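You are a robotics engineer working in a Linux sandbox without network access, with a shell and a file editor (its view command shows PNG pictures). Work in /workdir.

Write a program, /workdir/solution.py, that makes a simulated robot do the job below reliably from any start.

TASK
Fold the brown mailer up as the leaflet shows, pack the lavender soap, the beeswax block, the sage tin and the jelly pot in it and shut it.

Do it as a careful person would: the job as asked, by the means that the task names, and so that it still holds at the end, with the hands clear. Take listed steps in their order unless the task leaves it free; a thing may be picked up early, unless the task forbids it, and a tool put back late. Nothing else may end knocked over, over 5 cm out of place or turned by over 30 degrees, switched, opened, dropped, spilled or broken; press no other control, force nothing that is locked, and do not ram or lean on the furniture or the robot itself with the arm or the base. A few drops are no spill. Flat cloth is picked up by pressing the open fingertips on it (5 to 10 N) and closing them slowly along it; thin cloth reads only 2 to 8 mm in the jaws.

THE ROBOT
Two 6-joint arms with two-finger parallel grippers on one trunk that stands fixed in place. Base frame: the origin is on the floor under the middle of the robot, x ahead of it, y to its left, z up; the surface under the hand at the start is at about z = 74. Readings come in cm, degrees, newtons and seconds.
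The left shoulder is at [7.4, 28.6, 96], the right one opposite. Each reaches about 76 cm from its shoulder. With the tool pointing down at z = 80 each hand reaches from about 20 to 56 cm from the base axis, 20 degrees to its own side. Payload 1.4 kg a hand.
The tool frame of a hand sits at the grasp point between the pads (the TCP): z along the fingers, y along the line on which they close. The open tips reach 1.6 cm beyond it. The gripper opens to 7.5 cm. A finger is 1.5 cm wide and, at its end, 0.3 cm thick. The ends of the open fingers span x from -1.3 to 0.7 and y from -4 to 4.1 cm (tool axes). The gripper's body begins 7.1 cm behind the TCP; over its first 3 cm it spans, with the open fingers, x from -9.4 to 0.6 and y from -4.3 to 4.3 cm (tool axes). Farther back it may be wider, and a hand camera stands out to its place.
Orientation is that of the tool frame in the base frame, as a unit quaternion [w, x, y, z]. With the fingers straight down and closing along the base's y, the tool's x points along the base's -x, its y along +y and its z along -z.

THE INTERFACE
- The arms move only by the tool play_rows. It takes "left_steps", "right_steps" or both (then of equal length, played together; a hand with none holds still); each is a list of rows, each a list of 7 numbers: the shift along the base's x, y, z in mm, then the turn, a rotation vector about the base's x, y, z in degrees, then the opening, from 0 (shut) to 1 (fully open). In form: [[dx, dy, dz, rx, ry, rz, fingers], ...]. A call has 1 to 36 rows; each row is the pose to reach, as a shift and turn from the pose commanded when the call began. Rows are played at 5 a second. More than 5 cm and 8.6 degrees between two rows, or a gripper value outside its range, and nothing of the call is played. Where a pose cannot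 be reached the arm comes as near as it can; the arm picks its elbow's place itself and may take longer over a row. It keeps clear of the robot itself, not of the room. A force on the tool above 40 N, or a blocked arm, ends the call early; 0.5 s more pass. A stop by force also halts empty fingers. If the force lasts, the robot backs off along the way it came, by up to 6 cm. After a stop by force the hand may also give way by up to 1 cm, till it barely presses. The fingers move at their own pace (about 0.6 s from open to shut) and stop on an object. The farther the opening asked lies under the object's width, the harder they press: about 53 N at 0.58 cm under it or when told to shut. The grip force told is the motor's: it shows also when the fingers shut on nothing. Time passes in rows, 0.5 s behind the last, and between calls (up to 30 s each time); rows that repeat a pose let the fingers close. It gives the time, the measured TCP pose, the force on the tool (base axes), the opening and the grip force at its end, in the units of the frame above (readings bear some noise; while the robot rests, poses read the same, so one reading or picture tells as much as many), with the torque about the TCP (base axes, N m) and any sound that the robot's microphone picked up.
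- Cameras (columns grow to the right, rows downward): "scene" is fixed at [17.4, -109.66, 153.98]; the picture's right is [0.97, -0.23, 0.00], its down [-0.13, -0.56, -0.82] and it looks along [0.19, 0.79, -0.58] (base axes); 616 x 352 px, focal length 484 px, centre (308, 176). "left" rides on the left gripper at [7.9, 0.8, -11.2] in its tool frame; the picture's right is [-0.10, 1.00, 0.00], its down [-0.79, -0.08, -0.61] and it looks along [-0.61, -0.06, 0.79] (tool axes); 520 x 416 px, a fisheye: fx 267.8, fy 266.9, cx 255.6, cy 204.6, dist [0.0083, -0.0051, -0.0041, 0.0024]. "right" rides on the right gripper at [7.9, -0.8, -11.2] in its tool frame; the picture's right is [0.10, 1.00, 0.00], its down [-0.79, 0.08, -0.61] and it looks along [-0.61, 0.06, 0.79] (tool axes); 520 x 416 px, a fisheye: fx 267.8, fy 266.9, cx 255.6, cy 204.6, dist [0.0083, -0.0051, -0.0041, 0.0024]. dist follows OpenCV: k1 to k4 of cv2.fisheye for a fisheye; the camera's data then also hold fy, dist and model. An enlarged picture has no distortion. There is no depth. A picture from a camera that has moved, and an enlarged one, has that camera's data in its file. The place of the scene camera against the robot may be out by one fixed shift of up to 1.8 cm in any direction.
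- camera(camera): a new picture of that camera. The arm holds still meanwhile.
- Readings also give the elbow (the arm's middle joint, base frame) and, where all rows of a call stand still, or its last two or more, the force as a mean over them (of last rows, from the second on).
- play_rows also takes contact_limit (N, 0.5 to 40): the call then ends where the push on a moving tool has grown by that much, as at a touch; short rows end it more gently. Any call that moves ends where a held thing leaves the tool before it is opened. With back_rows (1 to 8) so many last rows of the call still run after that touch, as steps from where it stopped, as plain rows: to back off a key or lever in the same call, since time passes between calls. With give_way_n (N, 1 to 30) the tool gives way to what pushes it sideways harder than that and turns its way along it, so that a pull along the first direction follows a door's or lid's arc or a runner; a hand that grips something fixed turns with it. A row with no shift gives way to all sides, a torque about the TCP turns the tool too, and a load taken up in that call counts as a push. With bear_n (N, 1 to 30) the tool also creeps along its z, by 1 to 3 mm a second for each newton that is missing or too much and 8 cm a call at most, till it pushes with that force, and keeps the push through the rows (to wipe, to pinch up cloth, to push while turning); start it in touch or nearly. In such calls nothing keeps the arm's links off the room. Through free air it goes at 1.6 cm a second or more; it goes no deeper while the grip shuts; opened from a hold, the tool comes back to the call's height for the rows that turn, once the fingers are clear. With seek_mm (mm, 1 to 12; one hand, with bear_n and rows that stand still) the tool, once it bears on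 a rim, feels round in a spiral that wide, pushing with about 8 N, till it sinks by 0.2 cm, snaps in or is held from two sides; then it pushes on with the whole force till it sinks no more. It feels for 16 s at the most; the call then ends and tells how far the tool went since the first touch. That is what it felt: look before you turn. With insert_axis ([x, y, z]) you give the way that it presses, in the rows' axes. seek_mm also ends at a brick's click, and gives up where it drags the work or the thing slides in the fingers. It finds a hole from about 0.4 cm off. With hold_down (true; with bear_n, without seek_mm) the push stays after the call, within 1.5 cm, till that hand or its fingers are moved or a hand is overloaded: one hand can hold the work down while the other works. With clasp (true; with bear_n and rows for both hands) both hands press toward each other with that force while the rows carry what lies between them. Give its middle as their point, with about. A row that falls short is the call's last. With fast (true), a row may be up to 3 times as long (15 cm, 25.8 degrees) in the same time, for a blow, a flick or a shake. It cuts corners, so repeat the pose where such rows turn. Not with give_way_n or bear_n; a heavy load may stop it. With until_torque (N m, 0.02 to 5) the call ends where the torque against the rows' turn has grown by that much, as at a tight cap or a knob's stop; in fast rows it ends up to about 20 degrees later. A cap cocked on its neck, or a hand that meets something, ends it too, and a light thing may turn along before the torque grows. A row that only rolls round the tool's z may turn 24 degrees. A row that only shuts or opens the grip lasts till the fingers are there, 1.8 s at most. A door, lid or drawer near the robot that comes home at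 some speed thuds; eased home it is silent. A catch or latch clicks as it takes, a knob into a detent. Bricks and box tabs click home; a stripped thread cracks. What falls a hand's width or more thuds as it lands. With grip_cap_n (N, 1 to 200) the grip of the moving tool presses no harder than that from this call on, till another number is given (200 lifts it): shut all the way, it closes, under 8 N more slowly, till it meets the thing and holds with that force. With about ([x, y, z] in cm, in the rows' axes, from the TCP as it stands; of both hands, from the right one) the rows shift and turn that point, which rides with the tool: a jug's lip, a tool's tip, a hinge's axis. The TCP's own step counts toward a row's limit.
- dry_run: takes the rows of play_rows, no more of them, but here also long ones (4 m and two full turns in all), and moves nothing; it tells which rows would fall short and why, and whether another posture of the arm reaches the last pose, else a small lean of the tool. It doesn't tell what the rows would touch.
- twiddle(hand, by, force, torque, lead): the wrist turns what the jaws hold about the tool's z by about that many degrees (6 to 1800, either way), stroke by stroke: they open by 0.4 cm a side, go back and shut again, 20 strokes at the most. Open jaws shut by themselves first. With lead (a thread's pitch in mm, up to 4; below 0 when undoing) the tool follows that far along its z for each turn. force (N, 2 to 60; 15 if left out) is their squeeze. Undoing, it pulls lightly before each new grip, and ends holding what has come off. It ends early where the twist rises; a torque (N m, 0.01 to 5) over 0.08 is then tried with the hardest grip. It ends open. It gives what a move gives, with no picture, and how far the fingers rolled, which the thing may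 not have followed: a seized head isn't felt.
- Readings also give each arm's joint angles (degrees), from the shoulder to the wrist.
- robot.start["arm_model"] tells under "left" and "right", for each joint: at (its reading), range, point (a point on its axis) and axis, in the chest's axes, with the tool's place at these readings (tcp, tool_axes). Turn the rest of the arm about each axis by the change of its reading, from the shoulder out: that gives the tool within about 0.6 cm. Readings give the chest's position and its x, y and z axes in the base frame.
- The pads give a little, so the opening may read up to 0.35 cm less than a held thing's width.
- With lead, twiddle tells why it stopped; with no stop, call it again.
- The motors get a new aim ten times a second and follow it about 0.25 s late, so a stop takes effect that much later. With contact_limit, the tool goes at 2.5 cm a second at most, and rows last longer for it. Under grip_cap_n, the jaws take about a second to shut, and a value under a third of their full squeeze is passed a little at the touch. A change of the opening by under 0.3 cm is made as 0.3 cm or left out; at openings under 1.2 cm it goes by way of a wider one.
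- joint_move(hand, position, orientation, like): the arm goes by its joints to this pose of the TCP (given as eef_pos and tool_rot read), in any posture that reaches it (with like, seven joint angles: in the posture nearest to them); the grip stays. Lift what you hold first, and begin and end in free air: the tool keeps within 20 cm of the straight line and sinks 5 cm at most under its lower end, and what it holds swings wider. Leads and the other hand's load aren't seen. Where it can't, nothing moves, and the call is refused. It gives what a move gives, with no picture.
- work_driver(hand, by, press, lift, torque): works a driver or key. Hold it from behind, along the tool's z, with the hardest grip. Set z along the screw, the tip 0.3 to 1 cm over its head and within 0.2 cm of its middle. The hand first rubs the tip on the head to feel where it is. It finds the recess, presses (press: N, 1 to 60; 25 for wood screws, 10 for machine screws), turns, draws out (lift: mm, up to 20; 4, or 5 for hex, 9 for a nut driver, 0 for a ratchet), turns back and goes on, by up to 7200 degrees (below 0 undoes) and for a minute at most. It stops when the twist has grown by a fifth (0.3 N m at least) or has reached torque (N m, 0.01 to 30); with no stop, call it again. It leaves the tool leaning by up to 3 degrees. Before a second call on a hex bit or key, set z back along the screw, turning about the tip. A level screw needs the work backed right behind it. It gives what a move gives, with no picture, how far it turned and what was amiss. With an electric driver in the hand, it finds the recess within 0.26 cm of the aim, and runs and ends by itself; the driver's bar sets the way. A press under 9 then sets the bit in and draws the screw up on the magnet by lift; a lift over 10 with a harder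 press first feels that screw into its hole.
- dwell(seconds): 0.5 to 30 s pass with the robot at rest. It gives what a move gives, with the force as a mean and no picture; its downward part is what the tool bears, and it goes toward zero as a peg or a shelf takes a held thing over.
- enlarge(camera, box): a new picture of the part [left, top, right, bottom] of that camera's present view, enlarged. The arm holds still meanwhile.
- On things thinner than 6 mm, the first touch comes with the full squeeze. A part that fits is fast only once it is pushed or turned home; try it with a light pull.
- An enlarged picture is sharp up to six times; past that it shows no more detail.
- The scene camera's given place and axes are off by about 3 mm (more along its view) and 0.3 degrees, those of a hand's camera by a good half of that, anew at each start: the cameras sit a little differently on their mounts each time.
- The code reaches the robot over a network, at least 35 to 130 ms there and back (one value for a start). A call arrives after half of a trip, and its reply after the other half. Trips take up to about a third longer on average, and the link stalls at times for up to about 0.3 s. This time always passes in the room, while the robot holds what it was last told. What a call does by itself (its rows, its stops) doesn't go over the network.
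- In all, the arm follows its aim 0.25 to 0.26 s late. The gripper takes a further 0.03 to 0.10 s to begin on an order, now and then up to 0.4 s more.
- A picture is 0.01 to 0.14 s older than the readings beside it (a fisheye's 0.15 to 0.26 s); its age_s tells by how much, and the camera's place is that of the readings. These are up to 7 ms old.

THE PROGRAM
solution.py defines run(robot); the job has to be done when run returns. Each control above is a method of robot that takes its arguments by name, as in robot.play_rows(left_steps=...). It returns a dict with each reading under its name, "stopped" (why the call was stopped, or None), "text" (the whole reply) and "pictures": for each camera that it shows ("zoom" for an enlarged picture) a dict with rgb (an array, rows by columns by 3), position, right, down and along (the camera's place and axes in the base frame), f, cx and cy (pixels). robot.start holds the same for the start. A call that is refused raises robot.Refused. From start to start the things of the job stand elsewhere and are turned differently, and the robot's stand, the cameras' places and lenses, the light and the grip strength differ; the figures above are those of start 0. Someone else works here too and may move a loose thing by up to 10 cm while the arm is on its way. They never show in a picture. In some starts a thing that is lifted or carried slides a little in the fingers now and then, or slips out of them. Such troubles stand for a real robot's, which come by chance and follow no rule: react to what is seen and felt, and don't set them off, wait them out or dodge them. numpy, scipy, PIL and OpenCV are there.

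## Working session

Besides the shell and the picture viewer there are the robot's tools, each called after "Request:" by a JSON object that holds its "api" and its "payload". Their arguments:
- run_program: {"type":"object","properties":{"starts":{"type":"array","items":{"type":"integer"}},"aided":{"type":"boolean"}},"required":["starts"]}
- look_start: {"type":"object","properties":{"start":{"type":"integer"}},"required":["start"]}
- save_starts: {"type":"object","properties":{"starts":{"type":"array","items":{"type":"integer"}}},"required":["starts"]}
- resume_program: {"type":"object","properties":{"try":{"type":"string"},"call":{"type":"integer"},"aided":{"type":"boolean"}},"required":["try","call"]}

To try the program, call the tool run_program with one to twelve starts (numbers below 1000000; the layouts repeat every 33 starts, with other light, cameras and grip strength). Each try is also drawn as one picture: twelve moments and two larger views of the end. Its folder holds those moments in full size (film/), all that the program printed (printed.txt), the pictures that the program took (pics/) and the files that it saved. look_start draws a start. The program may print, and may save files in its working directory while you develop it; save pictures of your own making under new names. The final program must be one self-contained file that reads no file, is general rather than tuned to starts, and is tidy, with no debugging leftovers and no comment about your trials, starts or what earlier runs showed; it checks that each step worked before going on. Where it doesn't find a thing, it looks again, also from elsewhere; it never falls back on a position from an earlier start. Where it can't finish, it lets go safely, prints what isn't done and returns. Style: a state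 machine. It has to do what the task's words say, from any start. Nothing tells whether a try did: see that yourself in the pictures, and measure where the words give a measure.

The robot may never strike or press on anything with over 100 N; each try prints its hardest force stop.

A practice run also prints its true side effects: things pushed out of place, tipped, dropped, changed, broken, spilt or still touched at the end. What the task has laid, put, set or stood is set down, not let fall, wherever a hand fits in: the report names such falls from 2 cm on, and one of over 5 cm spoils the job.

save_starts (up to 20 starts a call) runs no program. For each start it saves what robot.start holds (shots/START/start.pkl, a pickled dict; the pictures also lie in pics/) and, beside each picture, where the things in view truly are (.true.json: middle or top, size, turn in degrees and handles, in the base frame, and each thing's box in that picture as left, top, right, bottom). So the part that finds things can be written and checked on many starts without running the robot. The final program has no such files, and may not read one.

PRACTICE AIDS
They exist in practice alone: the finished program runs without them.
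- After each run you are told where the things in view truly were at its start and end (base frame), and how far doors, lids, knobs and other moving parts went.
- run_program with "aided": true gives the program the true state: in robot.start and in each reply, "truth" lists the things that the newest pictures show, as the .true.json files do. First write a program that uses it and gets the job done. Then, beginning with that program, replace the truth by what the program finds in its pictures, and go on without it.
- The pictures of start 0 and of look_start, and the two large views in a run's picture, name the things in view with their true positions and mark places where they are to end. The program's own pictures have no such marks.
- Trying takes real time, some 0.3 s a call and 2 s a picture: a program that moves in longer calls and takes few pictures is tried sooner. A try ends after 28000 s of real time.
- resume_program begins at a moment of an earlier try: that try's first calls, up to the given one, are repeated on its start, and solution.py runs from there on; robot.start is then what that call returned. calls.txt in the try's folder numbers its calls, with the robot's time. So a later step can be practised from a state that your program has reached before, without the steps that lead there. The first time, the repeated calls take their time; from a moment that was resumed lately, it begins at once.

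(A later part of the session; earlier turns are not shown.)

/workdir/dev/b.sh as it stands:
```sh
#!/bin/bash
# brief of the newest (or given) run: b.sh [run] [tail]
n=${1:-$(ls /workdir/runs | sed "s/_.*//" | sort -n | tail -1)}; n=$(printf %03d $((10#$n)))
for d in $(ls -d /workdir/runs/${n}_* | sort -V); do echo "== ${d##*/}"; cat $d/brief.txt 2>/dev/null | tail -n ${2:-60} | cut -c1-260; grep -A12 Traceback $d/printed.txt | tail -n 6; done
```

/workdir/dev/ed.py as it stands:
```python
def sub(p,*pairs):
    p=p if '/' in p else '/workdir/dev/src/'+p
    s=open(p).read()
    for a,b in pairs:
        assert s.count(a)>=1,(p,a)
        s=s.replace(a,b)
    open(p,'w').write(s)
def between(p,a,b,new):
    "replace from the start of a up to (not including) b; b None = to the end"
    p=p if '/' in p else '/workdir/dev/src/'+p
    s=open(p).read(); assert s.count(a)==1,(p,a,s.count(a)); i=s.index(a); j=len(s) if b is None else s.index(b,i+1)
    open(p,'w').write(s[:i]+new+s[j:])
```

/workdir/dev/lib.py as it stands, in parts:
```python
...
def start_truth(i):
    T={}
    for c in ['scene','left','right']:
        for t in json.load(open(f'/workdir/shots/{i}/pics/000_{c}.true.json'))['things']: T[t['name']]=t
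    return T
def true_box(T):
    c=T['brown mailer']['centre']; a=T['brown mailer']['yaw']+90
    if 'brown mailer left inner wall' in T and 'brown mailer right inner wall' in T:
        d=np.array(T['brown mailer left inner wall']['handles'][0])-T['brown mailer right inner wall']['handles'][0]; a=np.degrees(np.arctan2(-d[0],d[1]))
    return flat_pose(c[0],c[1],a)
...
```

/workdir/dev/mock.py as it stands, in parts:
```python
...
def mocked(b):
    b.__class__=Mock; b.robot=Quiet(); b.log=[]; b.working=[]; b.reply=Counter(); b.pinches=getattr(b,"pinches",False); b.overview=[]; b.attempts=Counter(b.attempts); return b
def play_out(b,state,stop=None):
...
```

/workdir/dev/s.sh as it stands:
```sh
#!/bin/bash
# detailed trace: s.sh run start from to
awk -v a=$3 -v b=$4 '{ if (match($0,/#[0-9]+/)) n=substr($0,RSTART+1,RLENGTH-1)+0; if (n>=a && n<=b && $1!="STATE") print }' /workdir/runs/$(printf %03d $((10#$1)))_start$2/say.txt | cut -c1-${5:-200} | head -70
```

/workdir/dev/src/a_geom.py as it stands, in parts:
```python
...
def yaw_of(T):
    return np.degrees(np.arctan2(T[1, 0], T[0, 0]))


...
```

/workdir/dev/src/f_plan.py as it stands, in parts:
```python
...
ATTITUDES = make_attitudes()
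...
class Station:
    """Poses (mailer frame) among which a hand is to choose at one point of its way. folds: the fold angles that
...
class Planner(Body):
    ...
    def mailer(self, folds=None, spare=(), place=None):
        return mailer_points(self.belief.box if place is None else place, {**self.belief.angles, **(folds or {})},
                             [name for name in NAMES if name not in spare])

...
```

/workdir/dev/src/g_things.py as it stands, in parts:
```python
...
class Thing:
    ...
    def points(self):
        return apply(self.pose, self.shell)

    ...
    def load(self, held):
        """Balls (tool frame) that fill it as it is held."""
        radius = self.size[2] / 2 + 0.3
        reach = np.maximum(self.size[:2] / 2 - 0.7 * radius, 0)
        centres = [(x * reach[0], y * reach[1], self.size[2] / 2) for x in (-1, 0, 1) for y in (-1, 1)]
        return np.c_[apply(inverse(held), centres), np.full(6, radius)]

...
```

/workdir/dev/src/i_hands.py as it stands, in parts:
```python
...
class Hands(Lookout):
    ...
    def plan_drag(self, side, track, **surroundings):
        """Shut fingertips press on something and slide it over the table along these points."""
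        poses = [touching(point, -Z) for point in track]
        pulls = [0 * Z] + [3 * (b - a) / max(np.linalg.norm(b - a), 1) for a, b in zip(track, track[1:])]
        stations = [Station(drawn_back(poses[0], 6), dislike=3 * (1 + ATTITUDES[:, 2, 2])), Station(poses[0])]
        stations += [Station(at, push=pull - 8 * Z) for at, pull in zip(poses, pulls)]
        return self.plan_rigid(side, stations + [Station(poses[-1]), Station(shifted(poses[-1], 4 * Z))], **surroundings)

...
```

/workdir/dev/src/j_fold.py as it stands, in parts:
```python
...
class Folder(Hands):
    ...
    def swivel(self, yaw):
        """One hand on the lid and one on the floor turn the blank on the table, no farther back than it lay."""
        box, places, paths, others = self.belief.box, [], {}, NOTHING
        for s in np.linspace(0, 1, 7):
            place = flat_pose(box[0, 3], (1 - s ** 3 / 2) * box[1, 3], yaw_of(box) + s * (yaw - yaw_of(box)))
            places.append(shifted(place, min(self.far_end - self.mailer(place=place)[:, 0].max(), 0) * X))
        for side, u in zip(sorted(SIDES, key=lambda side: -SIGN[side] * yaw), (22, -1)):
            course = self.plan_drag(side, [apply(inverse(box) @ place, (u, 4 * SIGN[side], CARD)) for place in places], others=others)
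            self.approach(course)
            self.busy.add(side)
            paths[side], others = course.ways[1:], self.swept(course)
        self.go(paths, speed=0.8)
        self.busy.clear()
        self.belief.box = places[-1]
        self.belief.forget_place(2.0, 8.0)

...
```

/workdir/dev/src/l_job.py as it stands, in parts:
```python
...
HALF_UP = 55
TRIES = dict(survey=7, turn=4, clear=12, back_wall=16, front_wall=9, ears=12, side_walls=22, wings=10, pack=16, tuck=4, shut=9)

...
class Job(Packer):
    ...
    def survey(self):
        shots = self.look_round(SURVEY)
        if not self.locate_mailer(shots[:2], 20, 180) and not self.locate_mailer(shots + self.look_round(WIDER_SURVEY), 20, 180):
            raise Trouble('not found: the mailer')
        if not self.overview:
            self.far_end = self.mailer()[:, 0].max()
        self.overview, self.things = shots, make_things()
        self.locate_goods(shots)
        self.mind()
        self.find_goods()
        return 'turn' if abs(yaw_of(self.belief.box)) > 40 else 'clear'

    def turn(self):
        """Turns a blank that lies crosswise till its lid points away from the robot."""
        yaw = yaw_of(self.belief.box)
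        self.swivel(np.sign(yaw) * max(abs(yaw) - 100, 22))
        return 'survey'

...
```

Request:
{"api": "run_program", "payload": {"starts": [58,91,85,5], "aided": true}}

```text
start 58: the program ran to its end; ended at 256 s after 130 calls; force stops 0; side effects: none; picture: runs/100_start58/film.png
truly, at the start (base frame, cm): brown mailer middle [35.8, 16.1, 74.1], turned 155.0 degrees; lavender soap middle [25.7, -20.8, 75.2], turned -154.0 degrees; brown mailer inside top [35.6, 15.8, 74.3], turned 155.0 degrees; beeswax block middle [48.9, 40.5, 75.0], turned -29.0 degrees; sage tin middle [27.0, 44.1, 75.2], turned 19.0 degrees; jelly pot middle [34.2, -26.7, 75.9], turned 68.0 degrees; brown mailer lid middle [28.1, -0.6, 74.1], turned to -0.0 degrees (shut 90.0, open 0.0); brown mailer back wall middle [31.9, 7.7, 74.1], turned to -0.0 degrees (shut 90.0, open 0.0); brown mailer right lid wing middle [18.0, 3.9, 74.1], turned to 0.0 degrees (shut 90.0, open 0.0); brown mailer tuck flap middle [24.4, -8.6, 74.1], turned to -0.0 degrees (shut 90.0, open 0.0); brown mailer left lid wing middle [38.0, -5.3, 74.1], turned to 0.0 degrees (shut 90.0, open 0.0); brown mailer right back ear middle [20.8, 13.0, 74.1], turned to 0.0 degrees (shut 90.0, open 0.0); brown mailer left back ear middle [43.1, 2.7, 74.1], turned to 0.0 degrees (shut 90.0, open 0.0); brown mailer right front ear middle [28.6, 29.6, 74.1], turned to -0.0 degrees (shut 90.0, open 0.0); brown mailer right outer wall middle [24.0, 21.6, 74.1], turned to -0.0 degrees (shut 90.0, open 0.0); brown mailer right wall top middle [20.9, 23.1, 74.1], turned to -0.0 degrees (shut 90.0, open 0.0)
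truly, at the end (base frame, cm): brown mailer middle [30.4, 8.7, 74.2], turned -126.0 degrees; lavender soap middle [33.1, -39.1, 75.2], turned 161.0 degrees; brown mailer inside top [30.7, 8.5, 74.3], turned -126.0 degrees; beeswax block middle [48.9, 40.5, 75.0], turned -29.0 degrees; sage tin middle [27.0, 44.1, 75.2], turned 19.0 degrees; brown mailer left front ear middle [30.1, 24.0, 74.2], turned to 0.0 degrees (shut 90.0, open 0.0); brown mailer left inner wall middle [42.1, 24.9, 74.2], turned to -0.0 degrees (shut 90.0, open 0.0); brown mailer left wall top middle [40.1, 22.1, 74.2], turned to -0.0 degrees (shut 90.0, open 0.0); brown mailer left outer wall middle [38.0, 19.3, 74.2], turned to 0.0 degrees (shut 90.0, open 0.0); brown mailer right lid wing middle [39.0, -11.1, 74.2], turned to 0.1 degrees (shut 90.0, open 0.0); brown mailer front wall middle [22.9, 14.1, 74.2], turned to 0.0 degrees (shut 90.0, open 0.0); brown mailer right back ear middle [30.7, -6.6, 74.2], turned to 0.0 degrees (shut 90.0, open 0.0); brown mailer left back ear middle [45.0, 13.3, 74.2], turned to 0.0 degrees (shut 90.0, open 0.0); brown mailer right inner wall middle [18.8, -7.4, 74.2], turned to -0.0 degrees (shut 90.0, open 0.0); brown mailer right wall top middle [20.8, -4.7, 74.2], turned to -0.0 degrees (shut 90.0, open 0.0); brown mailer tuck flap middle [52.5, -7.2, 74.2], turned to 0.0 degrees (shut 90.0, open 0.0)
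truly, parts that move: brown mailer lid turns from 90 (shut) to 0 (open) degrees: -0 at the start, -0 to -0 on the way, 0 at the end; brown mailer back wall turns from 90 (shut) to 0 (open) degrees: -0 at the start, -0 to -0 on the way, -0 at the end; brown mailer right lid wing turns from 90 (shut) to 0 (open) degrees: 0 at the start, 0 to 0.1 on the way, 0.1 at the end; brown mailer tuck flap turns from 90 (shut) to 0 (open) degrees: -0 at the start, -0 to -0 on the way, 0 at the end; brown mailer left lid wing turns from 90 (shut) to 0 (open) degrees: 0 at the start, 0 to 0.1 on the way, 0.1 at the end; brown mailer right back ear turns from 90 (shut) to 0 (open) degrees: 0 at the start, 0 to 0 on the way, 0 at the end; brown mailer left back ear turns from 90 (shut) to 0 (open) degrees: 0 at the start, 0 to 0 on the way, 0 at the end; brown mailer right front ear turns from 90 (shut) to 0 (open) degrees: -0 at the start, -0 to -0 on the way, 0 at the end

start 91: the program ran to its end; ended at 316 s after 152 calls; force stops 0; side effects: none; picture: runs/100_start91/film.png
truly, at the start (base frame, cm): brown mailer middle [35.8, 16.1, 74.1], turned 155.0 degrees; lavender soap middle [25.7, -20.8, 75.2], turned -154.0 degrees; brown mailer inside top [35.6, 15.8, 74.3], turned 155.0 degrees; beeswax block middle [48.9, 40.5, 75.0], turned -29.0 degrees; sage tin middle [27.0, 44.1, 75.2], turned 19.0 degrees; jelly pot middle [34.2, -26.7, 75.9], turned 68.0 degrees; brown mailer lid middle [28.1, -0.6, 74.1], turned to -0.0 degrees (shut 90.0, open 0.0); brown mailer tuck flap middle [24.4, -8.6, 74.1], turned to -0.0 degrees (shut 90.0, open 0.0); brown mailer back wall middle [31.9, 7.7, 74.1], turned to -0.0 degrees (shut 90.0, open 0.0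); brown mailer right lid wing middle [18.0, 3.9, 74.1], turned to 0.0 degrees (shut 90.0, open 0.0); brown mailer left lid wing middle [38.0, -5.3, 74.1], turned to 0.0 degrees (shut 90.0, open 0.0); brown mailer right back ear middle [20.8, 13.0, 74.1], turned to 0.0 degrees (shut 90.0, open 0.0); brown mailer right front ear middle [28.6, 29.6, 74.1], turned to -0.0 degrees (shut 90.0, open 0.0); brown mailer left back ear middle [43.1, 2.7, 74.1], turned to 0.0 degrees (shut 90.0, open 0.0); brown mailer front wall middle [39.7, 24.5, 74.1], turned to 0.0 degrees (shut 90.0, open 0.0); brown mailer right outer wall middle [24.0, 21.6, 74.1], turned to -0.0 degrees (shut 90.0, open 0.0)
truly, at the end (base frame, cm): brown mailer middle [32.6, 11.4, 74.2], turned -128.0 degrees; lavender soap middle [29.6, -33.1, 75.2], turned 175.0 degrees; brown mailer inside top [33.0, 11.1, 74.3], turned -128.0 degrees; beeswax block middle [48.9, 40.5, 75.0], turned -29.0 degrees; sage tin middle [27.0, 44.1, 75.2], turned 19.0 degrees; jelly pot middle [44.3, -33.1, 75.9], turned 33.0 degrees; brown mailer left front ear middle [32.8, 26.7, 74.2], turned to 0.0 degrees (shut 90.0, open 0.0); brown mailer right lid wing middle [40.6, -8.7, 74.2], turned to 0.1 degrees (shut 90.0, open 0.0); brown mailer left wall top middle [42.7, 24.5, 74.2], turned to 0.0 degrees (shut 90.0, open 0.0); brown mailer left outer wall middle [40.6, 21.7, 74.2], turned to 0.0 degrees (shut 90.0, open 0.0); brown mailer left inner wall middle [44.8, 27.2, 74.2], turned to -0.0 degrees (shut 90.0, open 0.0); brown mailer front wall middle [25.3, 17.0, 74.2], turned to 0.0 degrees (shut 90.0, open 0.0); brown mailer right back ear middle [32.5, -3.9, 74.2], turned to 0.0 degrees (shut 90.0, open 0.0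); brown mailer right inner wall middle [20.5, -4.4, 74.2], turned to -0.0 degrees (shut 90.0, open 0.0); brown mailer right wall top middle [22.6, -1.7, 74.2], turned to -0.0 degrees (shut 90.0, open 0.0); brown mailer left back ear middle [47.4, 15.5, 74.2], turned to 0.0 degrees (shut 90.0, open 0.0)
truly, parts that move: brown mailer lid turns from 90 (shut) to 0 (open) degrees: -0 at the start, -0 to -0 on the way, 0 at the end; brown mailer tuck flap turns from 90 (shut) to 0 (open) degrees: -0 at the start, -0 to -0 on the way, 0 at the end; brown mailer back wall turns from 90 (shut) to 0 (open) degrees: -0 at the start, -0 to -0 on the way, -0 at the end; brown mailer right lid wing turns from 90 (shut) to 0 (open) degrees: 0 at the start, 0 to 0.1 on the way, 0.1 at the end; brown mailer left lid wing turns from 90 (shut) to 0 (open) degrees: 0 at the start, 0 to 0.1 on the way, 0.1 at the end; brown mailer right back ear turns from 90 (shut) to 0 (open) degrees: 0 at the start, 0 to 0 on the way, 0 at the end; brown mailer right front ear turns from 90 (shut) to 0 (open) degrees: -0 at the start, -0 to -0 on the way, 0 at the end; brown mailer left back ear turns from 90 (shut) to 0 (open) degrees: 0 at the start, 0 to 0 on the way, 0 at the end

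start 85: the program ran to its end; ended at 104 s after 63 calls; force stops 0; side effects: none; picture: runs/100_start85/film.png
truly, at the start (base frame, cm): brown mailer middle [40.9, -0.1, 74.1], turned -78.0 degrees; lavender soap middle [65.9, -16.1, 75.2], turned 107.0 degrees; brown mailer inside top [41.3, 0.0, 74.3], turned -78.0 degrees; beeswax block middle [47.1, 25.3, 75.0], turned -85.0 degrees; sage tin middle [28.6, 29.9, 75.2], turned -16.0 degrees; jelly pot middle [45.6, -27.7, 75.9], turned -34.0 degrees; brown mailer left inner wall middle [36.7, 19.4, 74.1], turned to 0.0 degrees (shut 90.0, open 0.0); brown mailer left wall top middle [37.5, 16.0, 74.1], turned to 0.0 degrees (shut 90.0, open 0.0); brown mailer left outer wall middle [38.2, 12.6, 74.1], turned to 0.0 degrees (shut 90.0, open 0.0); brown mailer left front ear middle [29.4, 10.0, 74.1], turned to -0.0 degrees (shut 90.0, open 0.0); brown mailer left back ear middle [47.3, 13.8, 74.1], turned to 0.0 degrees (shut 90.0, open 0.0); brown mailer right front ear middle [34.4, -14.0, 74.1], turned to -0.0 degrees (shut 90.0, open 0.0); brown mailer left lid wing middle [56.7, 14.6, 74.1], turned to 0.0 degrees (shut 90.0, open 0.0); brown mailer front wall middle [31.8, -2.0, 74.1], turned to 0.0 degrees (shut 90.0, open 0.0); brown mailer right outer wall middle [43.6, -12.8, 74.1], turned to 0.0 degrees (shut 90.0, open 0.0); brown mailer right wall top middle [44.3, -16.2, 74.1], turned to 0.0 degrees (shut 90.0, open 0.0)
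truly, at the end (base frame, cm): brown mailer middle [40.9, -0.1, 74.1], turned -78.0 degrees; lavender soap middle [50.5, -36.3, 75.2], turned 171.0 degrees; beeswax block middle [47.1, 25.3, 75.0], turned -85.0 degrees; sage tin middle [28.6, 29.9, 75.2], turned -16.0 degrees; jelly pot middle [45.6, -27.7, 75.9], turned -34.0 degrees; brown mailer right inner wall middle [45.0, -19.6, 74.1], turned to 0.0 degrees (shut 90.0, open 0.0); brown mailer right wall top middle [44.3, -16.2, 74.1], turned to 0.0 degrees (shut 90.0, open 0.0); brown mailer right outer wall middle [43.6, -12.8, 74.1], turned to 0.0 degrees (shut 90.0, open 0.0); brown mailer right back ear middle [52.4, -10.1, 74.1], turned to 0.0 degrees (shut 90.0, open 0.0); brown mailer left inner wall middle [36.7, 19.4, 74.1], turned to 0.0 degrees (shut 90.0, open 0.0); brown mailer left wall top middle [37.5, 16.0, 74.1], turned to 0.0 degrees (shut 90.0, open 0.0); brown mailer left outer wall middle [38.2, 12.6, 74.1], turned to 0.0 degrees (shut 90.0, open 0.0); brown mailer right lid wing middle [61.3, -7.0, 74.1], turned to 0.0 degrees (shut 90.0, open 0.0); brown mailer left front ear middle [29.4, 10.0, 74.1], turned to -0.0 degrees (shut 90.0, open 0.0); brown mailer left back ear middle [47.3, 13.8, 74.1], turned to 0.0 degrees (shut 90.0, open 0.0); brown mailer back wall middle [50.0, 1.9, 74.1], turned to -0.0 degrees (shut 90.0, open 0.0)
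truly, parts that move: brown mailer left inner wall turns from 90 (shut) to 0 (open) degrees: 0 at the start, 0 to 0 on the way, 0 at the end; brown mailer left wall top turns from 90 (shut) to 0 (open) degrees: 0 at the start, 0 to 0 on the way, 0 at the end; brown mailer left outer wall turns from 90 (shut) to 0 (open) degrees: 0 at the start, 0 to 0 on the way, 0 at the end; brown mailer left front ear turns from 90 (shut) to 0 (open) degrees: -0 at the start, -0 to -0 on the way, -0 at the end; brown mailer left back ear turns from 90 (shut) to 0 (open) degrees: 0 at the start, 0 to 0 on the way, 0 at the end; brown mailer right front ear turns from 90 (shut) to 0 (open) degrees: -0 at the start, -0 to -0 on the way, -0 at the end; brown mailer left lid wing turns from 90 (shut) to 0 (open) degrees: 0 at the start, 0 to 0 on the way, 0 at the end; brown mailer front wall turns from 90 (shut) to 0 (open) degrees: 0 at the start, 0 to 0 on the way, 0 at the end

start 5: the program ran to its end; ended at 93 s after 56 calls; force stops 0; side effects: none; picture: runs/100_start5/film.png
truly, at the start (base frame, cm): brown mailer middle [44.5, -0.9, 74.1], turned -118.0 degrees; lavender soap middle [62.5, -34.5, 75.2], turned 167.0 degrees; brown mailer inside top [44.9, -1.1, 74.3], turned -118.0 degrees; beeswax block middle [68.6, 11.3, 75.0], turned 4.0 degrees; sage tin middle [38.1, 23.1, 75.2], turned 159.0 degrees; jelly pot middle [38.3, -37.3, 75.9], turned -58.0 degrees; brown mailer front wall middle [36.3, 3.4, 74.1], turned to 0.0 degrees (shut 90.0, open 0.0); brown mailer right front ear middle [30.7, -7.5, 74.1], turned to -0.0 degrees (shut 90.0, open 0.0); brown mailer right inner wall middle [35.3, -18.6, 74.1], turned to 0.0 degrees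 (shut 90.0, open 0.0); brown mailer right wall top middle [36.9, -15.6, 74.1], turned to 0.0 degrees (shut 90.0, open 0.0); brown mailer right outer wall middle [38.5, -12.5, 74.1], turned to 0.0 degrees (shut 90.0, open 0.0); brown mailer left front ear middle [42.0, 14.2, 74.1], turned to -0.0 degrees (shut 90.0, open 0.0); brown mailer right back ear middle [47.0, -16.0, 74.1], turned to 0.0 degrees (shut 90.0, open 0.0); brown mailer left outer wall middle [50.5, 10.6, 74.1], turned to 0.0 degrees (shut 90.0, open 0.0); brown mailer left wall top middle [52.1, 13.7, 74.1], turned to 0.0 degrees (shut 90.0, open 0.0); brown mailer back wall middle [52.8, -5.2, 74.1], turned to -0.0 degrees (shut 90.0, open 0.0)
truly, at the end (base frame, cm): brown mailer middle [43.7, -1.2, 74.2], turned -114.0 degrees; lavender soap middle [62.5, -34.5, 75.2], turned 167.0 degrees; brown mailer inside top [44.1, -1.4, 74.3], turned -114.0 degrees; beeswax block middle [43.9, 35.6, 75.0], turned 11.0 degrees; sage tin middle [38.1, 23.1, 75.2], turned 159.0 degrees; jelly pot middle [38.3, -37.3, 75.9], turned -58.0 degrees; brown mailer left inner wall middle [51.9, 16.9, 74.2], turned to -0.0 degrees (shut 90.0, open 0.0); brown mailer left front ear middle [40.4, 13.7, 74.2], turned to 0.0 degrees (shut 90.0, open 0.0); brown mailer left wall top middle [50.5, 13.8, 74.2], turned to -0.0 degrees (shut 90.0, open 0.0); brown mailer left outer wall middle [49.1, 10.6, 74.2], turned to 0.0 degrees (shut 90.0, open 0.0); brown mailer right inner wall middle [35.5, -19.4, 74.2], turned to -0.0 degrees (shut 90.0, open 0.0); brown mailer right wall top middle [36.9, -16.3, 74.2], turned to -0.0 degrees (shut 90.0, open 0.0); brown mailer right outer wall middle [38.4, -13.1, 74.2],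 turned to 0.0 degrees (shut 90.0, open 0.0); brown mailer right back ear middle [47.0, -16.2, 74.2], turned to 0.0 degrees (shut 90.0, open 0.0); brown mailer left back ear middle [57.1, 6.1, 74.2], turned to 0.0 degrees (shut 90.0, open 0.0); brown mailer right front ear middle [30.3, -8.6, 74.2], turned to 0.0 degrees (shut 90.0, open 0.0)
truly, parts that move: brown mailer front wall turns from 90 (shut) to 0 (open) degrees: 0 at the start, 0 to 0 on the way, 0 at the end; brown mailer right front ear turns from 90 (shut) to 0 (open) degrees: -0 at the start, -0 to -0 on the way, 0 at the end; brown mailer right inner wall turns from 90 (shut) to 0 (open) degrees: 0 at the start, 0 to 0 on the way, -0 at the end; brown mailer right wall top turns from 90 (shut) to 0 (open) degrees: 0 at the start, 0 to 0 on the way, -0 at the end; brown mailer right outer wall turns from 90 (shut) to 0 (open) degrees: 0 at the start, 0 to 0 on the way, 0 at the end; brown mailer left front ear turns from 90 (shut) to 0 (open) degrees: -0 at the start, -0 to -0 on the way, 0 at the end; brown mailer right back ear turns from 90 (shut) to 0 (open) degrees: 0 at the start, 0 to 0 on the way, 0 at the end; brown mailer left outer wall turns from 90 (shut) to 0 (open) degrees: 0 at the start, 0 to 0 on the way, 0 at the end
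```

```bash
cd /workdir/dev; ./b.sh 100 220; ./s.sh 100 58 17 40 220 | grep swivel; ./s.sh 100 91 17 70 220 | grep swivel; ./s.sh 100 85 14 24 200;  ./s.sh 100 5 14 24 200
```

```text
== 100_start5
#0 survey | BOX 44.5 -0.9 -28
#34 drawn BLOCK [62.3 16.7 75.]
#56 parked BOX 43.7 -1.2 -24 boxerr[0.8 0.3 -4.9] BLOCK [43.9 35.6 75.]
END #56 cpu 5 real 93
== 100_start58
#0 survey | BOX 35.8 16.1 -115
#17 turn | BOX 32.2 13.6 -60 boxerr[-3.2 -5.7 38.]
#25 survey | 
#39 turn | BOX 31.0 10.8 -42 boxerr[-2. -4.1 20.]
#46 survey | 
#59 turn | BOX 30.4 8.7 -36 boxerr[-1.4 -3.2 14.]
#67 survey | 
#80 clear | POT [44.3 -33.2 75.9]
#107 clear | SOAP [33.1 -39.1 75.2]
END #130 cpu 26 real 277
== 100_start85
#0 survey | BOX 40.9 -0.1 12
#34 drawn SOAP [59.4 -20.2 75.2]
#63 parked SOAP [50.5 -36.3 75.2]
END #63 cpu 5 real 104
== 100_start91
#0 survey | BOX 35.8 16.1 -115
#17 turn | BOX 34.3 15.3 -66 boxerr[-5. -7.3 44.]
#25 survey | 
#39 turn | BOX 33.7 14.4 -50 boxerr[-4.4 -6.8 28.]
#50 survey | 
#63 turn | BOX 33.3 12.8 -42 boxerr[-4. -5.7 20.]
#72 survey | 
#85 turn | BOX 32.6 11.4 -38 boxerr[-3.3 -5.1 16.]
#96 survey | 
#109 clear | POT [44.3 -33.1 75.9]
#132 clear | SOAP [29.6 -33.1 75.2]
END #152 cpu 30 real 331
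   plan plan_drag<swivel<turn l 0.2 1s (10 0 c-60) (10 0 c-60) [-1.6  3.8  6.3]
#25 swivel<turn r[13.4 18.4 3.7] lag[-0.3 0. 0.7] F[0 -1 -1] w0.0 l[6.3 -4.4 4.3] lag[0.2 -0.2 0.1] F[0 0 -2] w0.0 | BOX 32.2 13.6 -60 t0
   plan plan_drag<swivel<turn r 0.1 0s (-5 8 c-159) (-5 8 c-159) [22.3 -4.7  6.2]
   plan plan_drag<swivel<turn l 0.1 1s (10 0 c-60) (10 0 c-60) [-1.6  3.8  6.3]
#25 swivel<turn r[13. 18.1 3.8] lag[-0.2 0.5 0.6] F[-1 0 -1] w0.0 l[6.8 -4.8 4.3] lag[-0.1 0.1 0.] F[0 0 -2] w0.0 | BOX 34.3 15.3 -66 t0
   plan plan_drag<swivel<turn r 0.1 0s (-5 8 c-159) (-5 8 c-159) [22.3 -4.7  6.2]
   plan plan_drag<swivel<turn l 0.1 1s (10 0 c-60) (10 0 c-60) [-1.6  3.8  6.3]
#50 swivel<turn r[22.9 3.9 3.7] lag[0.4 0.4 0.5] F[0 1 -2] w0.0 l[1.7 -5.7 4.3] lag[-0.1 -0.1 0.1] F[-1 0 -2] w0.0 | BOX 33.7 14.4 -50 t0
   plan plan_drag<swivel<turn r 0.1 0s (5 8 c-20) (5 8 c-20) [21.7 -4.7  6.2]
   plan plan_drag<swivel<turn l 0.1 1s (10 0 c-80) (10 0 c-80) [-1.7  3.9  6.2]
   #14 look l 0.88 [40.8  0.2] 10.4 
   #14 look r 0.88 [41.   0.1] 10.2 
#16 TRAVEL right True LEAFLET [ 43.3 -10.3  13.3] t0
#21 draw_near<clear<work<r r[14. -23.7 5.2] lag[0.2 -0.4 0.6] F[1 1 -2] w0.0 | SOAP [ 14.6 -23.3   1.2] t0
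   #14 look l 0.98 [44.1 -0.9] -29.4 
   #14 look r 0.82 [44.5 -0.9] -28.9 
#16 TRAVEL left True LEAFLET [37.6 23.8 13.3] t0
#22 draw_near<clear<work<r l[7. 24.6 4.8] lag[0.1 0.3 0.5] F[0 0 -1] w0.0 | BOX 44.1 -1.0 -26 t0 BLOCK [ 7.1 24.   1. ] t0
```

```bash
cd /workdir/dev; python3 - <<'E'
from ed import sub
sub('i_hands.py',('''        """Shut fingertips press on something and slide it over the table along these points."""''','''        """Shut fingertips press on something, if they can with both pads, and slide it over the table along these points."""'''),
('dislike=3 * (1 + ATTITUDES[:, 2, 2])), Station(poses[0])]','dislike=1 + ATTITUDES[:, 2, 2] + np.sqrt(np.abs(ATTITUDES[:, 2, 1]))), Station(poses[0])]'))
E
python3 build.py x_t.py x_r.py STOP=clear
```

```text
NO ATTRIBUTE berth
NO ATTRIBUTE flare
NO ATTRIBUTE scene
```

Request:
{"api": "run_program", "payload": {"starts": [58,91], "aided": true}}

```text
start 58: the program ran to its end; ended at 182 s after 84 calls; force stops 0; side effects: none; picture: runs/101_start58/film.png
truly, at the start (base frame, cm): brown mailer middle [35.8, 16.1, 74.1], turned 155.0 degrees; lavender soap middle [25.7, -20.8, 75.2], turned -154.0 degrees; brown mailer inside top [35.6, 15.8, 74.3], turned 155.0 degrees; beeswax block middle [48.9, 40.5, 75.0], turned -29.0 degrees; sage tin middle [27.0, 44.1, 75.2], turned 19.0 degrees; jelly pot middle [34.2, -26.7, 75.9], turned 68.0 degrees; brown mailer lid middle [28.1, -0.6, 74.1], turned to -0.0 degrees (shut 90.0, open 0.0); brown mailer back wall middle [31.9, 7.7, 74.1], turned to -0.0 degrees (shut 90.0, open 0.0); brown mailer right lid wing middle [18.0, 3.9, 74.1], turned to 0.0 degrees (shut 90.0, open 0.0); brown mailer tuck flap middle [24.4, -8.6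, 74.1], turned to -0.0 degrees (shut 90.0, open 0.0); brown mailer left lid wing middle [38.0, -5.3, 74.1], turned to 0.0 degrees (shut 90.0, open 0.0); brown mailer right back ear middle [20.8, 13.0, 74.1], turned to 0.0 degrees (shut 90.0, open 0.0); brown mailer left back ear middle [43.1, 2.7, 74.1], turned to 0.0 degrees (shut 90.0, open 0.0); brown mailer right front ear middle [28.6, 29.6, 74.1], turned to -0.0 degrees (shut 90.0, open 0.0); brown mailer right outer wall middle [24.0, 21.6, 74.1], turned to -0.0 degrees (shut 90.0, open 0.0); brown mailer right wall top middle [20.9, 23.1, 74.1], turned to -0.0 degrees (shut 90.0, open 0.0)
truly, at the end (base frame, cm): brown mailer middle [30.9, 9.5, 74.2], turned -127.0 degrees; lavender soap middle [25.7, -20.8, 75.2], turned -154.0 degrees; brown mailer inside top [31.2, 9.3, 74.3], turned -127.0 degrees; beeswax block middle [48.9, 40.5, 75.0], turned -29.0 degrees; sage tin middle [27.0, 44.1, 75.2], turned 19.0 degrees; jelly pot middle [34.2, -26.7, 75.9], turned 68.0 degrees; brown mailer left inner wall middle [42.9, 25.4, 74.2], turned to 0.0 degrees (shut 90.0, open 0.0); brown mailer left wall top middle [40.9, 22.7, 74.2], turned to 0.0 degrees (shut 90.0, open 0.0); brown mailer left outer wall middle [38.8, 19.9, 74.2], turned to 0.0 degrees (shut 90.0, open 0.0); brown mailer left back ear middle [45.6, 13.8, 74.2], turned to 0.0 degrees (shut 90.0, open 0.0); brown mailer left front ear middle [31.0, 24.8, 74.2], turned to 0.0 degrees (shut 90.0, open 0.0); brown mailer right lid wing middle [39.1, -10.4, 74.2], turned to 0.1 degrees (shut 90.0, open 0.0); brown mailer left lid wing middle [52.4, 7.2, 74.2], turned to 0.1 degrees (shut 90.0, open 0.0); brown mailer tuck flap middle [52.6,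 -6.9, 74.2], turned to 0.0 degrees (shut 90.0, open 0.0); brown mailer back wall middle [38.4, 3.9, 74.2], turned to -0.0 degrees (shut 90.0, open 0.0); brown mailer lid middle [45.6, -1.6, 74.1], turned to 0.0 degrees (shut 90.0, open 0.0)
truly, parts that move: brown mailer lid turns from 90 (shut) to 0 (open) degrees: -0 at the start, -0 to -0 on the way, 0 at the end; brown mailer back wall turns from 90 (shut) to 0 (open) degrees: -0 at the start, -0 to -0 on the way, -0 at the end; brown mailer right lid wing turns from 90 (shut) to 0 (open) degrees: 0 at the start, 0 to 0.1 on the way, 0.1 at the end; brown mailer tuck flap turns from 90 (shut) to 0 (open) degrees: -0 at the start, -0 to -0 on the way, 0 at the end; brown mailer left lid wing turns from 90 (shut) to 0 (open) degrees: 0 at the start, 0 to 0.1 on the way, 0.1 at the end; brown mailer right back ear turns from 90 (shut) to 0 (open) degrees: 0 at the start, 0 to 0 on the way, 0 at the end; brown mailer left back ear turns from 90 (shut) to 0 (open) degrees: 0 at the start, 0 to 0 on the way, 0 at the end; brown mailer right front ear turns from 90 (shut) to 0 (open) degrees: -0 at the start, -0 to -0 on the way, 0 at the end

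start 91: the program ran to its end; ended at 231 s after 105 calls; force stops 0; side effects: none; picture: runs/101_start91/film.png
truly, at the start (base frame, cm): brown mailer middle [35.8, 16.1, 74.1], turned 155.0 degrees; lavender soap middle [25.7, -20.8, 75.2], turned -154.0 degrees; brown mailer inside top [35.6, 15.8, 74.3], turned 155.0 degrees; beeswax block middle [48.9, 40.5, 75.0], turned -29.0 degrees; sage tin middle [27.0, 44.1, 75.2], turned 19.0 degrees; jelly pot middle [34.2, -26.7, 75.9], turned 68.0 degrees; brown mailer lid middle [28.1, -0.6, 74.1], turned to -0.0 degrees (shut 90.0, open 0.0); brown mailer tuck flap middle [24.4, -8.6, 74.1], turned to -0.0 degrees (shut 90.0, open 0.0); brown mailer back wall middle [31.9, 7.7, 74.1], turned to -0.0 degrees (shut 90.0, open 0.0); brown mailer right lid wing middle [18.0, 3.9, 74.1], turned to 0.0 degrees (shut 90.0, open 0.0); brown mailer left lid wing middle [38.0, -5.3, 74.1], turned to 0.0 degrees (shut 90.0, open 0.0); brown mailer right back ear middle [20.8, 13.0, 74.1], turned to 0.0 degrees (shut 90.0, open 0.0); brown mailer right front ear middle [28.6, 29.6, 74.1], turned to -0.0 degrees (shut 90.0, open 0.0); brown mailer left back ear middle [43.1, 2.7, 74.1], turned to 0.0 degrees (shut 90.0, open 0.0); brown mailer front wall middle [39.7, 24.5, 74.1], turned to 0.0 degrees (shut 90.0, open 0.0); brown mailer right outer wall middle [24.0, 21.6, 74.1], turned to -0.0 degrees (shut 90.0, open 0.0)
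truly, at the end (base frame, cm): brown mailer middle [32.2, 11.6, 74.2], turned -129.0 degrees; lavender soap middle [25.7, -20.8, 75.2], turned -154.0 degrees; brown mailer inside top [32.5, 11.3, 74.3], turned -129.0 degrees; beeswax block middle [48.9, 40.5, 75.0], turned -29.0 degrees; sage tin middle [27.0, 44.1, 75.2], turned 19.0 degrees; jelly pot middle [34.2, -26.7, 75.9], turned 68.0 degrees; brown mailer left inner wall middle [44.8, 27.0, 74.2], turned to -0.0 degrees (shut 90.0, open 0.0); brown mailer left wall top middle [42.6, 24.4, 74.2], turned to -0.0 degrees (shut 90.0, open 0.0); brown mailer left outer wall middle [40.4, 21.7, 74.2], turned to 0.0 degrees (shut 90.0, open 0.0); brown mailer left back ear middle [47.1, 15.3, 74.2], turned to 0.0 degrees (shut 90.0, open 0.0); brown mailer left front ear middle [32.8, 26.9, 74.2], turned to 0.0 degrees (shut 90.0, open 0.0); brown mailer left lid wing middle [53.6, 8.5, 74.2], turned to 0.1 degrees (shut 90.0, open 0.0); brown mailer right lid wing middle [39.7, -8.7, 74.2], turned to 0.1 degrees (shut 90.0, open 0.0); brown mailer tuck flap middle [53.4, -5.6, 74.2], turned to 0.0 degrees (shut 90.0, open 0.0); brown mailer back wall middle [39.5, 5.7, 74.2], turned to -0.0 degrees (shut 90.0, open 0.0); brown mailer front wall middle [25.0, 17.4, 74.2], turned to 0.0 degrees (shut 90.0, open 0.0)
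truly, parts that move: brown mailer lid turns from 90 (shut) to 0 (open) degrees: -0 at the start, -0 to -0 on the way, 0 at the end; brown mailer tuck flap turns from 90 (shut) to 0 (open) degrees: -0 at the start, -0 to -0 on the way, 0 at the end; brown mailer back wall turns from 90 (shut) to 0 (open) degrees: -0 at the start, -0 to -0 on the way, -0 at the end; brown mailer right lid wing turns from 90 (shut) to 0 (open) degrees: 0 at the start, 0 to 0.1 on the way, 0.1 at the end; brown mailer left lid wing turns from 90 (shut) to 0 (open) degrees: 0 at the start, 0 to 0.1 on the way, 0.1 at the end; brown mailer right back ear turns from 90 (shut) to 0 (open) degrees: 0 at the start, 0 to 0 on the way, 0 at the end; brown mailer right front ear turns from 90 (shut) to 0 (open) degrees: -0 at the start, -0 to -0 on the way, 0 at the end; brown mailer left back ear turns from 90 (shut) to 0 (open) degrees: 0 at the start, 0 to 0 on the way, 0 at the end
```

```bash
cd /workdir/dev; ./b.sh 101 220; grep -h "plan plan_drag" ../runs/101_*/say.txt
```

```text
== 101_start58
#0 survey | BOX 35.8 16.1 -115
#17 turn | BOX 32.1 13.2 -58 boxerr[-3.1 -5.3 36.]
#27 survey | 
#41 turn | BOX 31.4 11.3 -43 boxerr[-2.4 -4.8 21.]
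#51 survey | 
#63 turn | BOX 30.9 9.5 -37 boxerr[-1.9 -3.9 15.]
#72 survey | 
END #84 cpu 21 real 192
== 101_start91
#0 survey | BOX 35.8 16.1 -115
#17 turn | BOX 34.2 15.2 -64 boxerr[-4.8 -7.2 42.]
#26 survey | 
#38 turn | BOX 33.4 14.0 -49 boxerr[-4. -6.4 27.]
#47 survey | 
#59 turn | BOX 32.8 12.8 -43 boxerr[-3.4 -5.8 21.]
#70 survey | 
#83 turn | BOX 32.2 11.6 -39 boxerr[-2.8 -5.2 17.]
#93 survey | 
END #105 cpu 26 real 242
   plan plan_drag<swivel<turn r 0.3 0s (-17 -10 c19) (-17 -10 c19) [23.3 -3.3  6.1]
   plan plan_drag<swivel<turn l 0.4 1s (10 0 c-40) (10 0 c-40) [-1.4  3.8  6.3]
   plan plan_drag<swivel<turn r 0.0 0s (5 8 c-120) (5 8 c-120) [21.8 -4.4  6.3]
   plan plan_drag<swivel<turn l 0.0 1s (0 0 c-80) (0 0 c-80) [-1.   4.   6.3]
   plan plan_drag<swivel<turn r 0.0 0s (5 8 c-120) (5 8 c-120) [21.8 -4.4  6.3]
   plan plan_drag<swivel<turn l 0.0 1s (0 0 c-80) (0 0 c-80) [-1.   4.   6.3]
   plan plan_drag<swivel<turn r 0.3 0s (-17 -10 c19) (-17 -10 c19) [23.3 -3.3  6.1]
   plan plan_drag<swivel<turn l 0.4 1s (10 0 c-40) (10 0 c-40) [-1.4  3.8  6.3]
   plan plan_drag<swivel<turn r 0.0 0s (-5 8 c-59) (-5 8 c-59) [22.2 -4.4  6.3]
   plan plan_drag<swivel<turn l 0.0 1s (5 -8 c-59) (5 -8 c-59) [-1.2  4.4  6.3]
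   plan plan_drag<swivel<turn r 0.0 0s (5 8 c-120) (5 8 c-120) [21.8 -4.4  6.3]
   plan plan_drag<swivel<turn l 0.0 1s (0 0 c-80) (0 0 c-80) [-1.   4.   6.3]
   plan plan_drag<swivel<turn r 0.0 0s (5 8 c-120) (5 8 c-120) [21.8 -4.4  6.3]
   plan plan_drag<swivel<turn l 0.0 1s (0 0 c-80) (0 0 c-80) [-1.   4.   6.3]
```

```bash
cd /workdir/dev; python3 - <<'E'
from ed import sub
sub('i_hands.py',('''        """Shut fingertips press on something, if they can with both pads, and slide it over the table along these points."""''','''        """Shut fingertips press on something and slide it over the table along these points."""'''),
('dislike=1 + ATTITUDES[:, 2, 2] + np.sqrt(np.abs(ATTITUDES[:, 2, 1]))), Station(poses[0])]','dislike=3 * (1 + ATTITUDES[:, 2, 2])), Station(poses[0])]'))
sub('j_fold.py',('''        """One hand on the lid and one on the floor turn the blank on the table, no farther back than it lay."""''','''        """One hand on the lid and one on the floor turn the blank towards a heading, no farther back than it lay. It slips and follows only in part."""'''),
('min(self.far_end - self.mailer(place=place)','min(self.far_end - 3 * s - self.mailer(place=place)'))
sub('l_job.py',('self.swivel(np.sign(yaw) * max(abs(yaw) - 100, 22))','self.swivel(np.sign(yaw) * max(abs(yaw) - 100, 5))'),('survey=7, turn=4','survey=9, turn=6'),("abs(yaw_of(self.belief.box)) > 40","abs(yaw_of(self.belief.box)) > 38"))
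E
python3 build.py x_t.py x_r.py; ./r.sh 900 <<'E'
import mock
for n in (17,41,63):
    b=mock.mocked(load('101_start58',n)); b.turn(); print(b.log)
for r,n in (('100_start58',130),('100_start91',152)):
    b=mock.mocked(load(r,n)); print(mock.play_out(b,'back_wall','ears'))
print(sorted(round(yaw_of(true_box(start_truth(i)))) for i in range(33)))
E
python3 mock.py 092_start52:61 | cut -c500-1200
```

```text
NO ATTRIBUTE scene
NO ATTRIBUTE flare
NO ATTRIBUTE berth
['r0.2', 'l0.3']
['r0.1', 'l0.2']
['r0.1', 'l0.2']
back_ h0.3 l0.2 (2s) | back_ h0.2 l1.5 h0.4 (2s) | back_ h0.6 r0.6 (2s) | back_ h385.3 r0.1 (2s) | back_ h0.6 r0.4 (2s) | back_ h0.7 r0.3 (2s) | front r0.0 r0.7 (4s) | front r0.3 h0.3 l1.2 (4s)
back_ h0.2 l0.4 (1s) | back_ h0.1 l2.1 h0.3 (1s) | back_ h0.4 r0.6 (1s) | back_ r0.1 (1s) | back_ h0.6 r0.4 (2s) | back_ h0.6 r0.3 (2s) | front r0.0 r0.6 (4s) | front r0.3 h0.3 l1.2 (4s)
[-115, -35, -29, -28, -28, -28, -28, -27, -22, -22, -19, -17, -16, -16, -15, -11, -9, -6, -3, -2, 1, 5, 6, 9, 9, 10, 11, 12, 14, 18, 26, 32, 35]
W (0s) | tuck h0.5 l0.3 (1s) | shut l0.0 r0.2 (2s)
```

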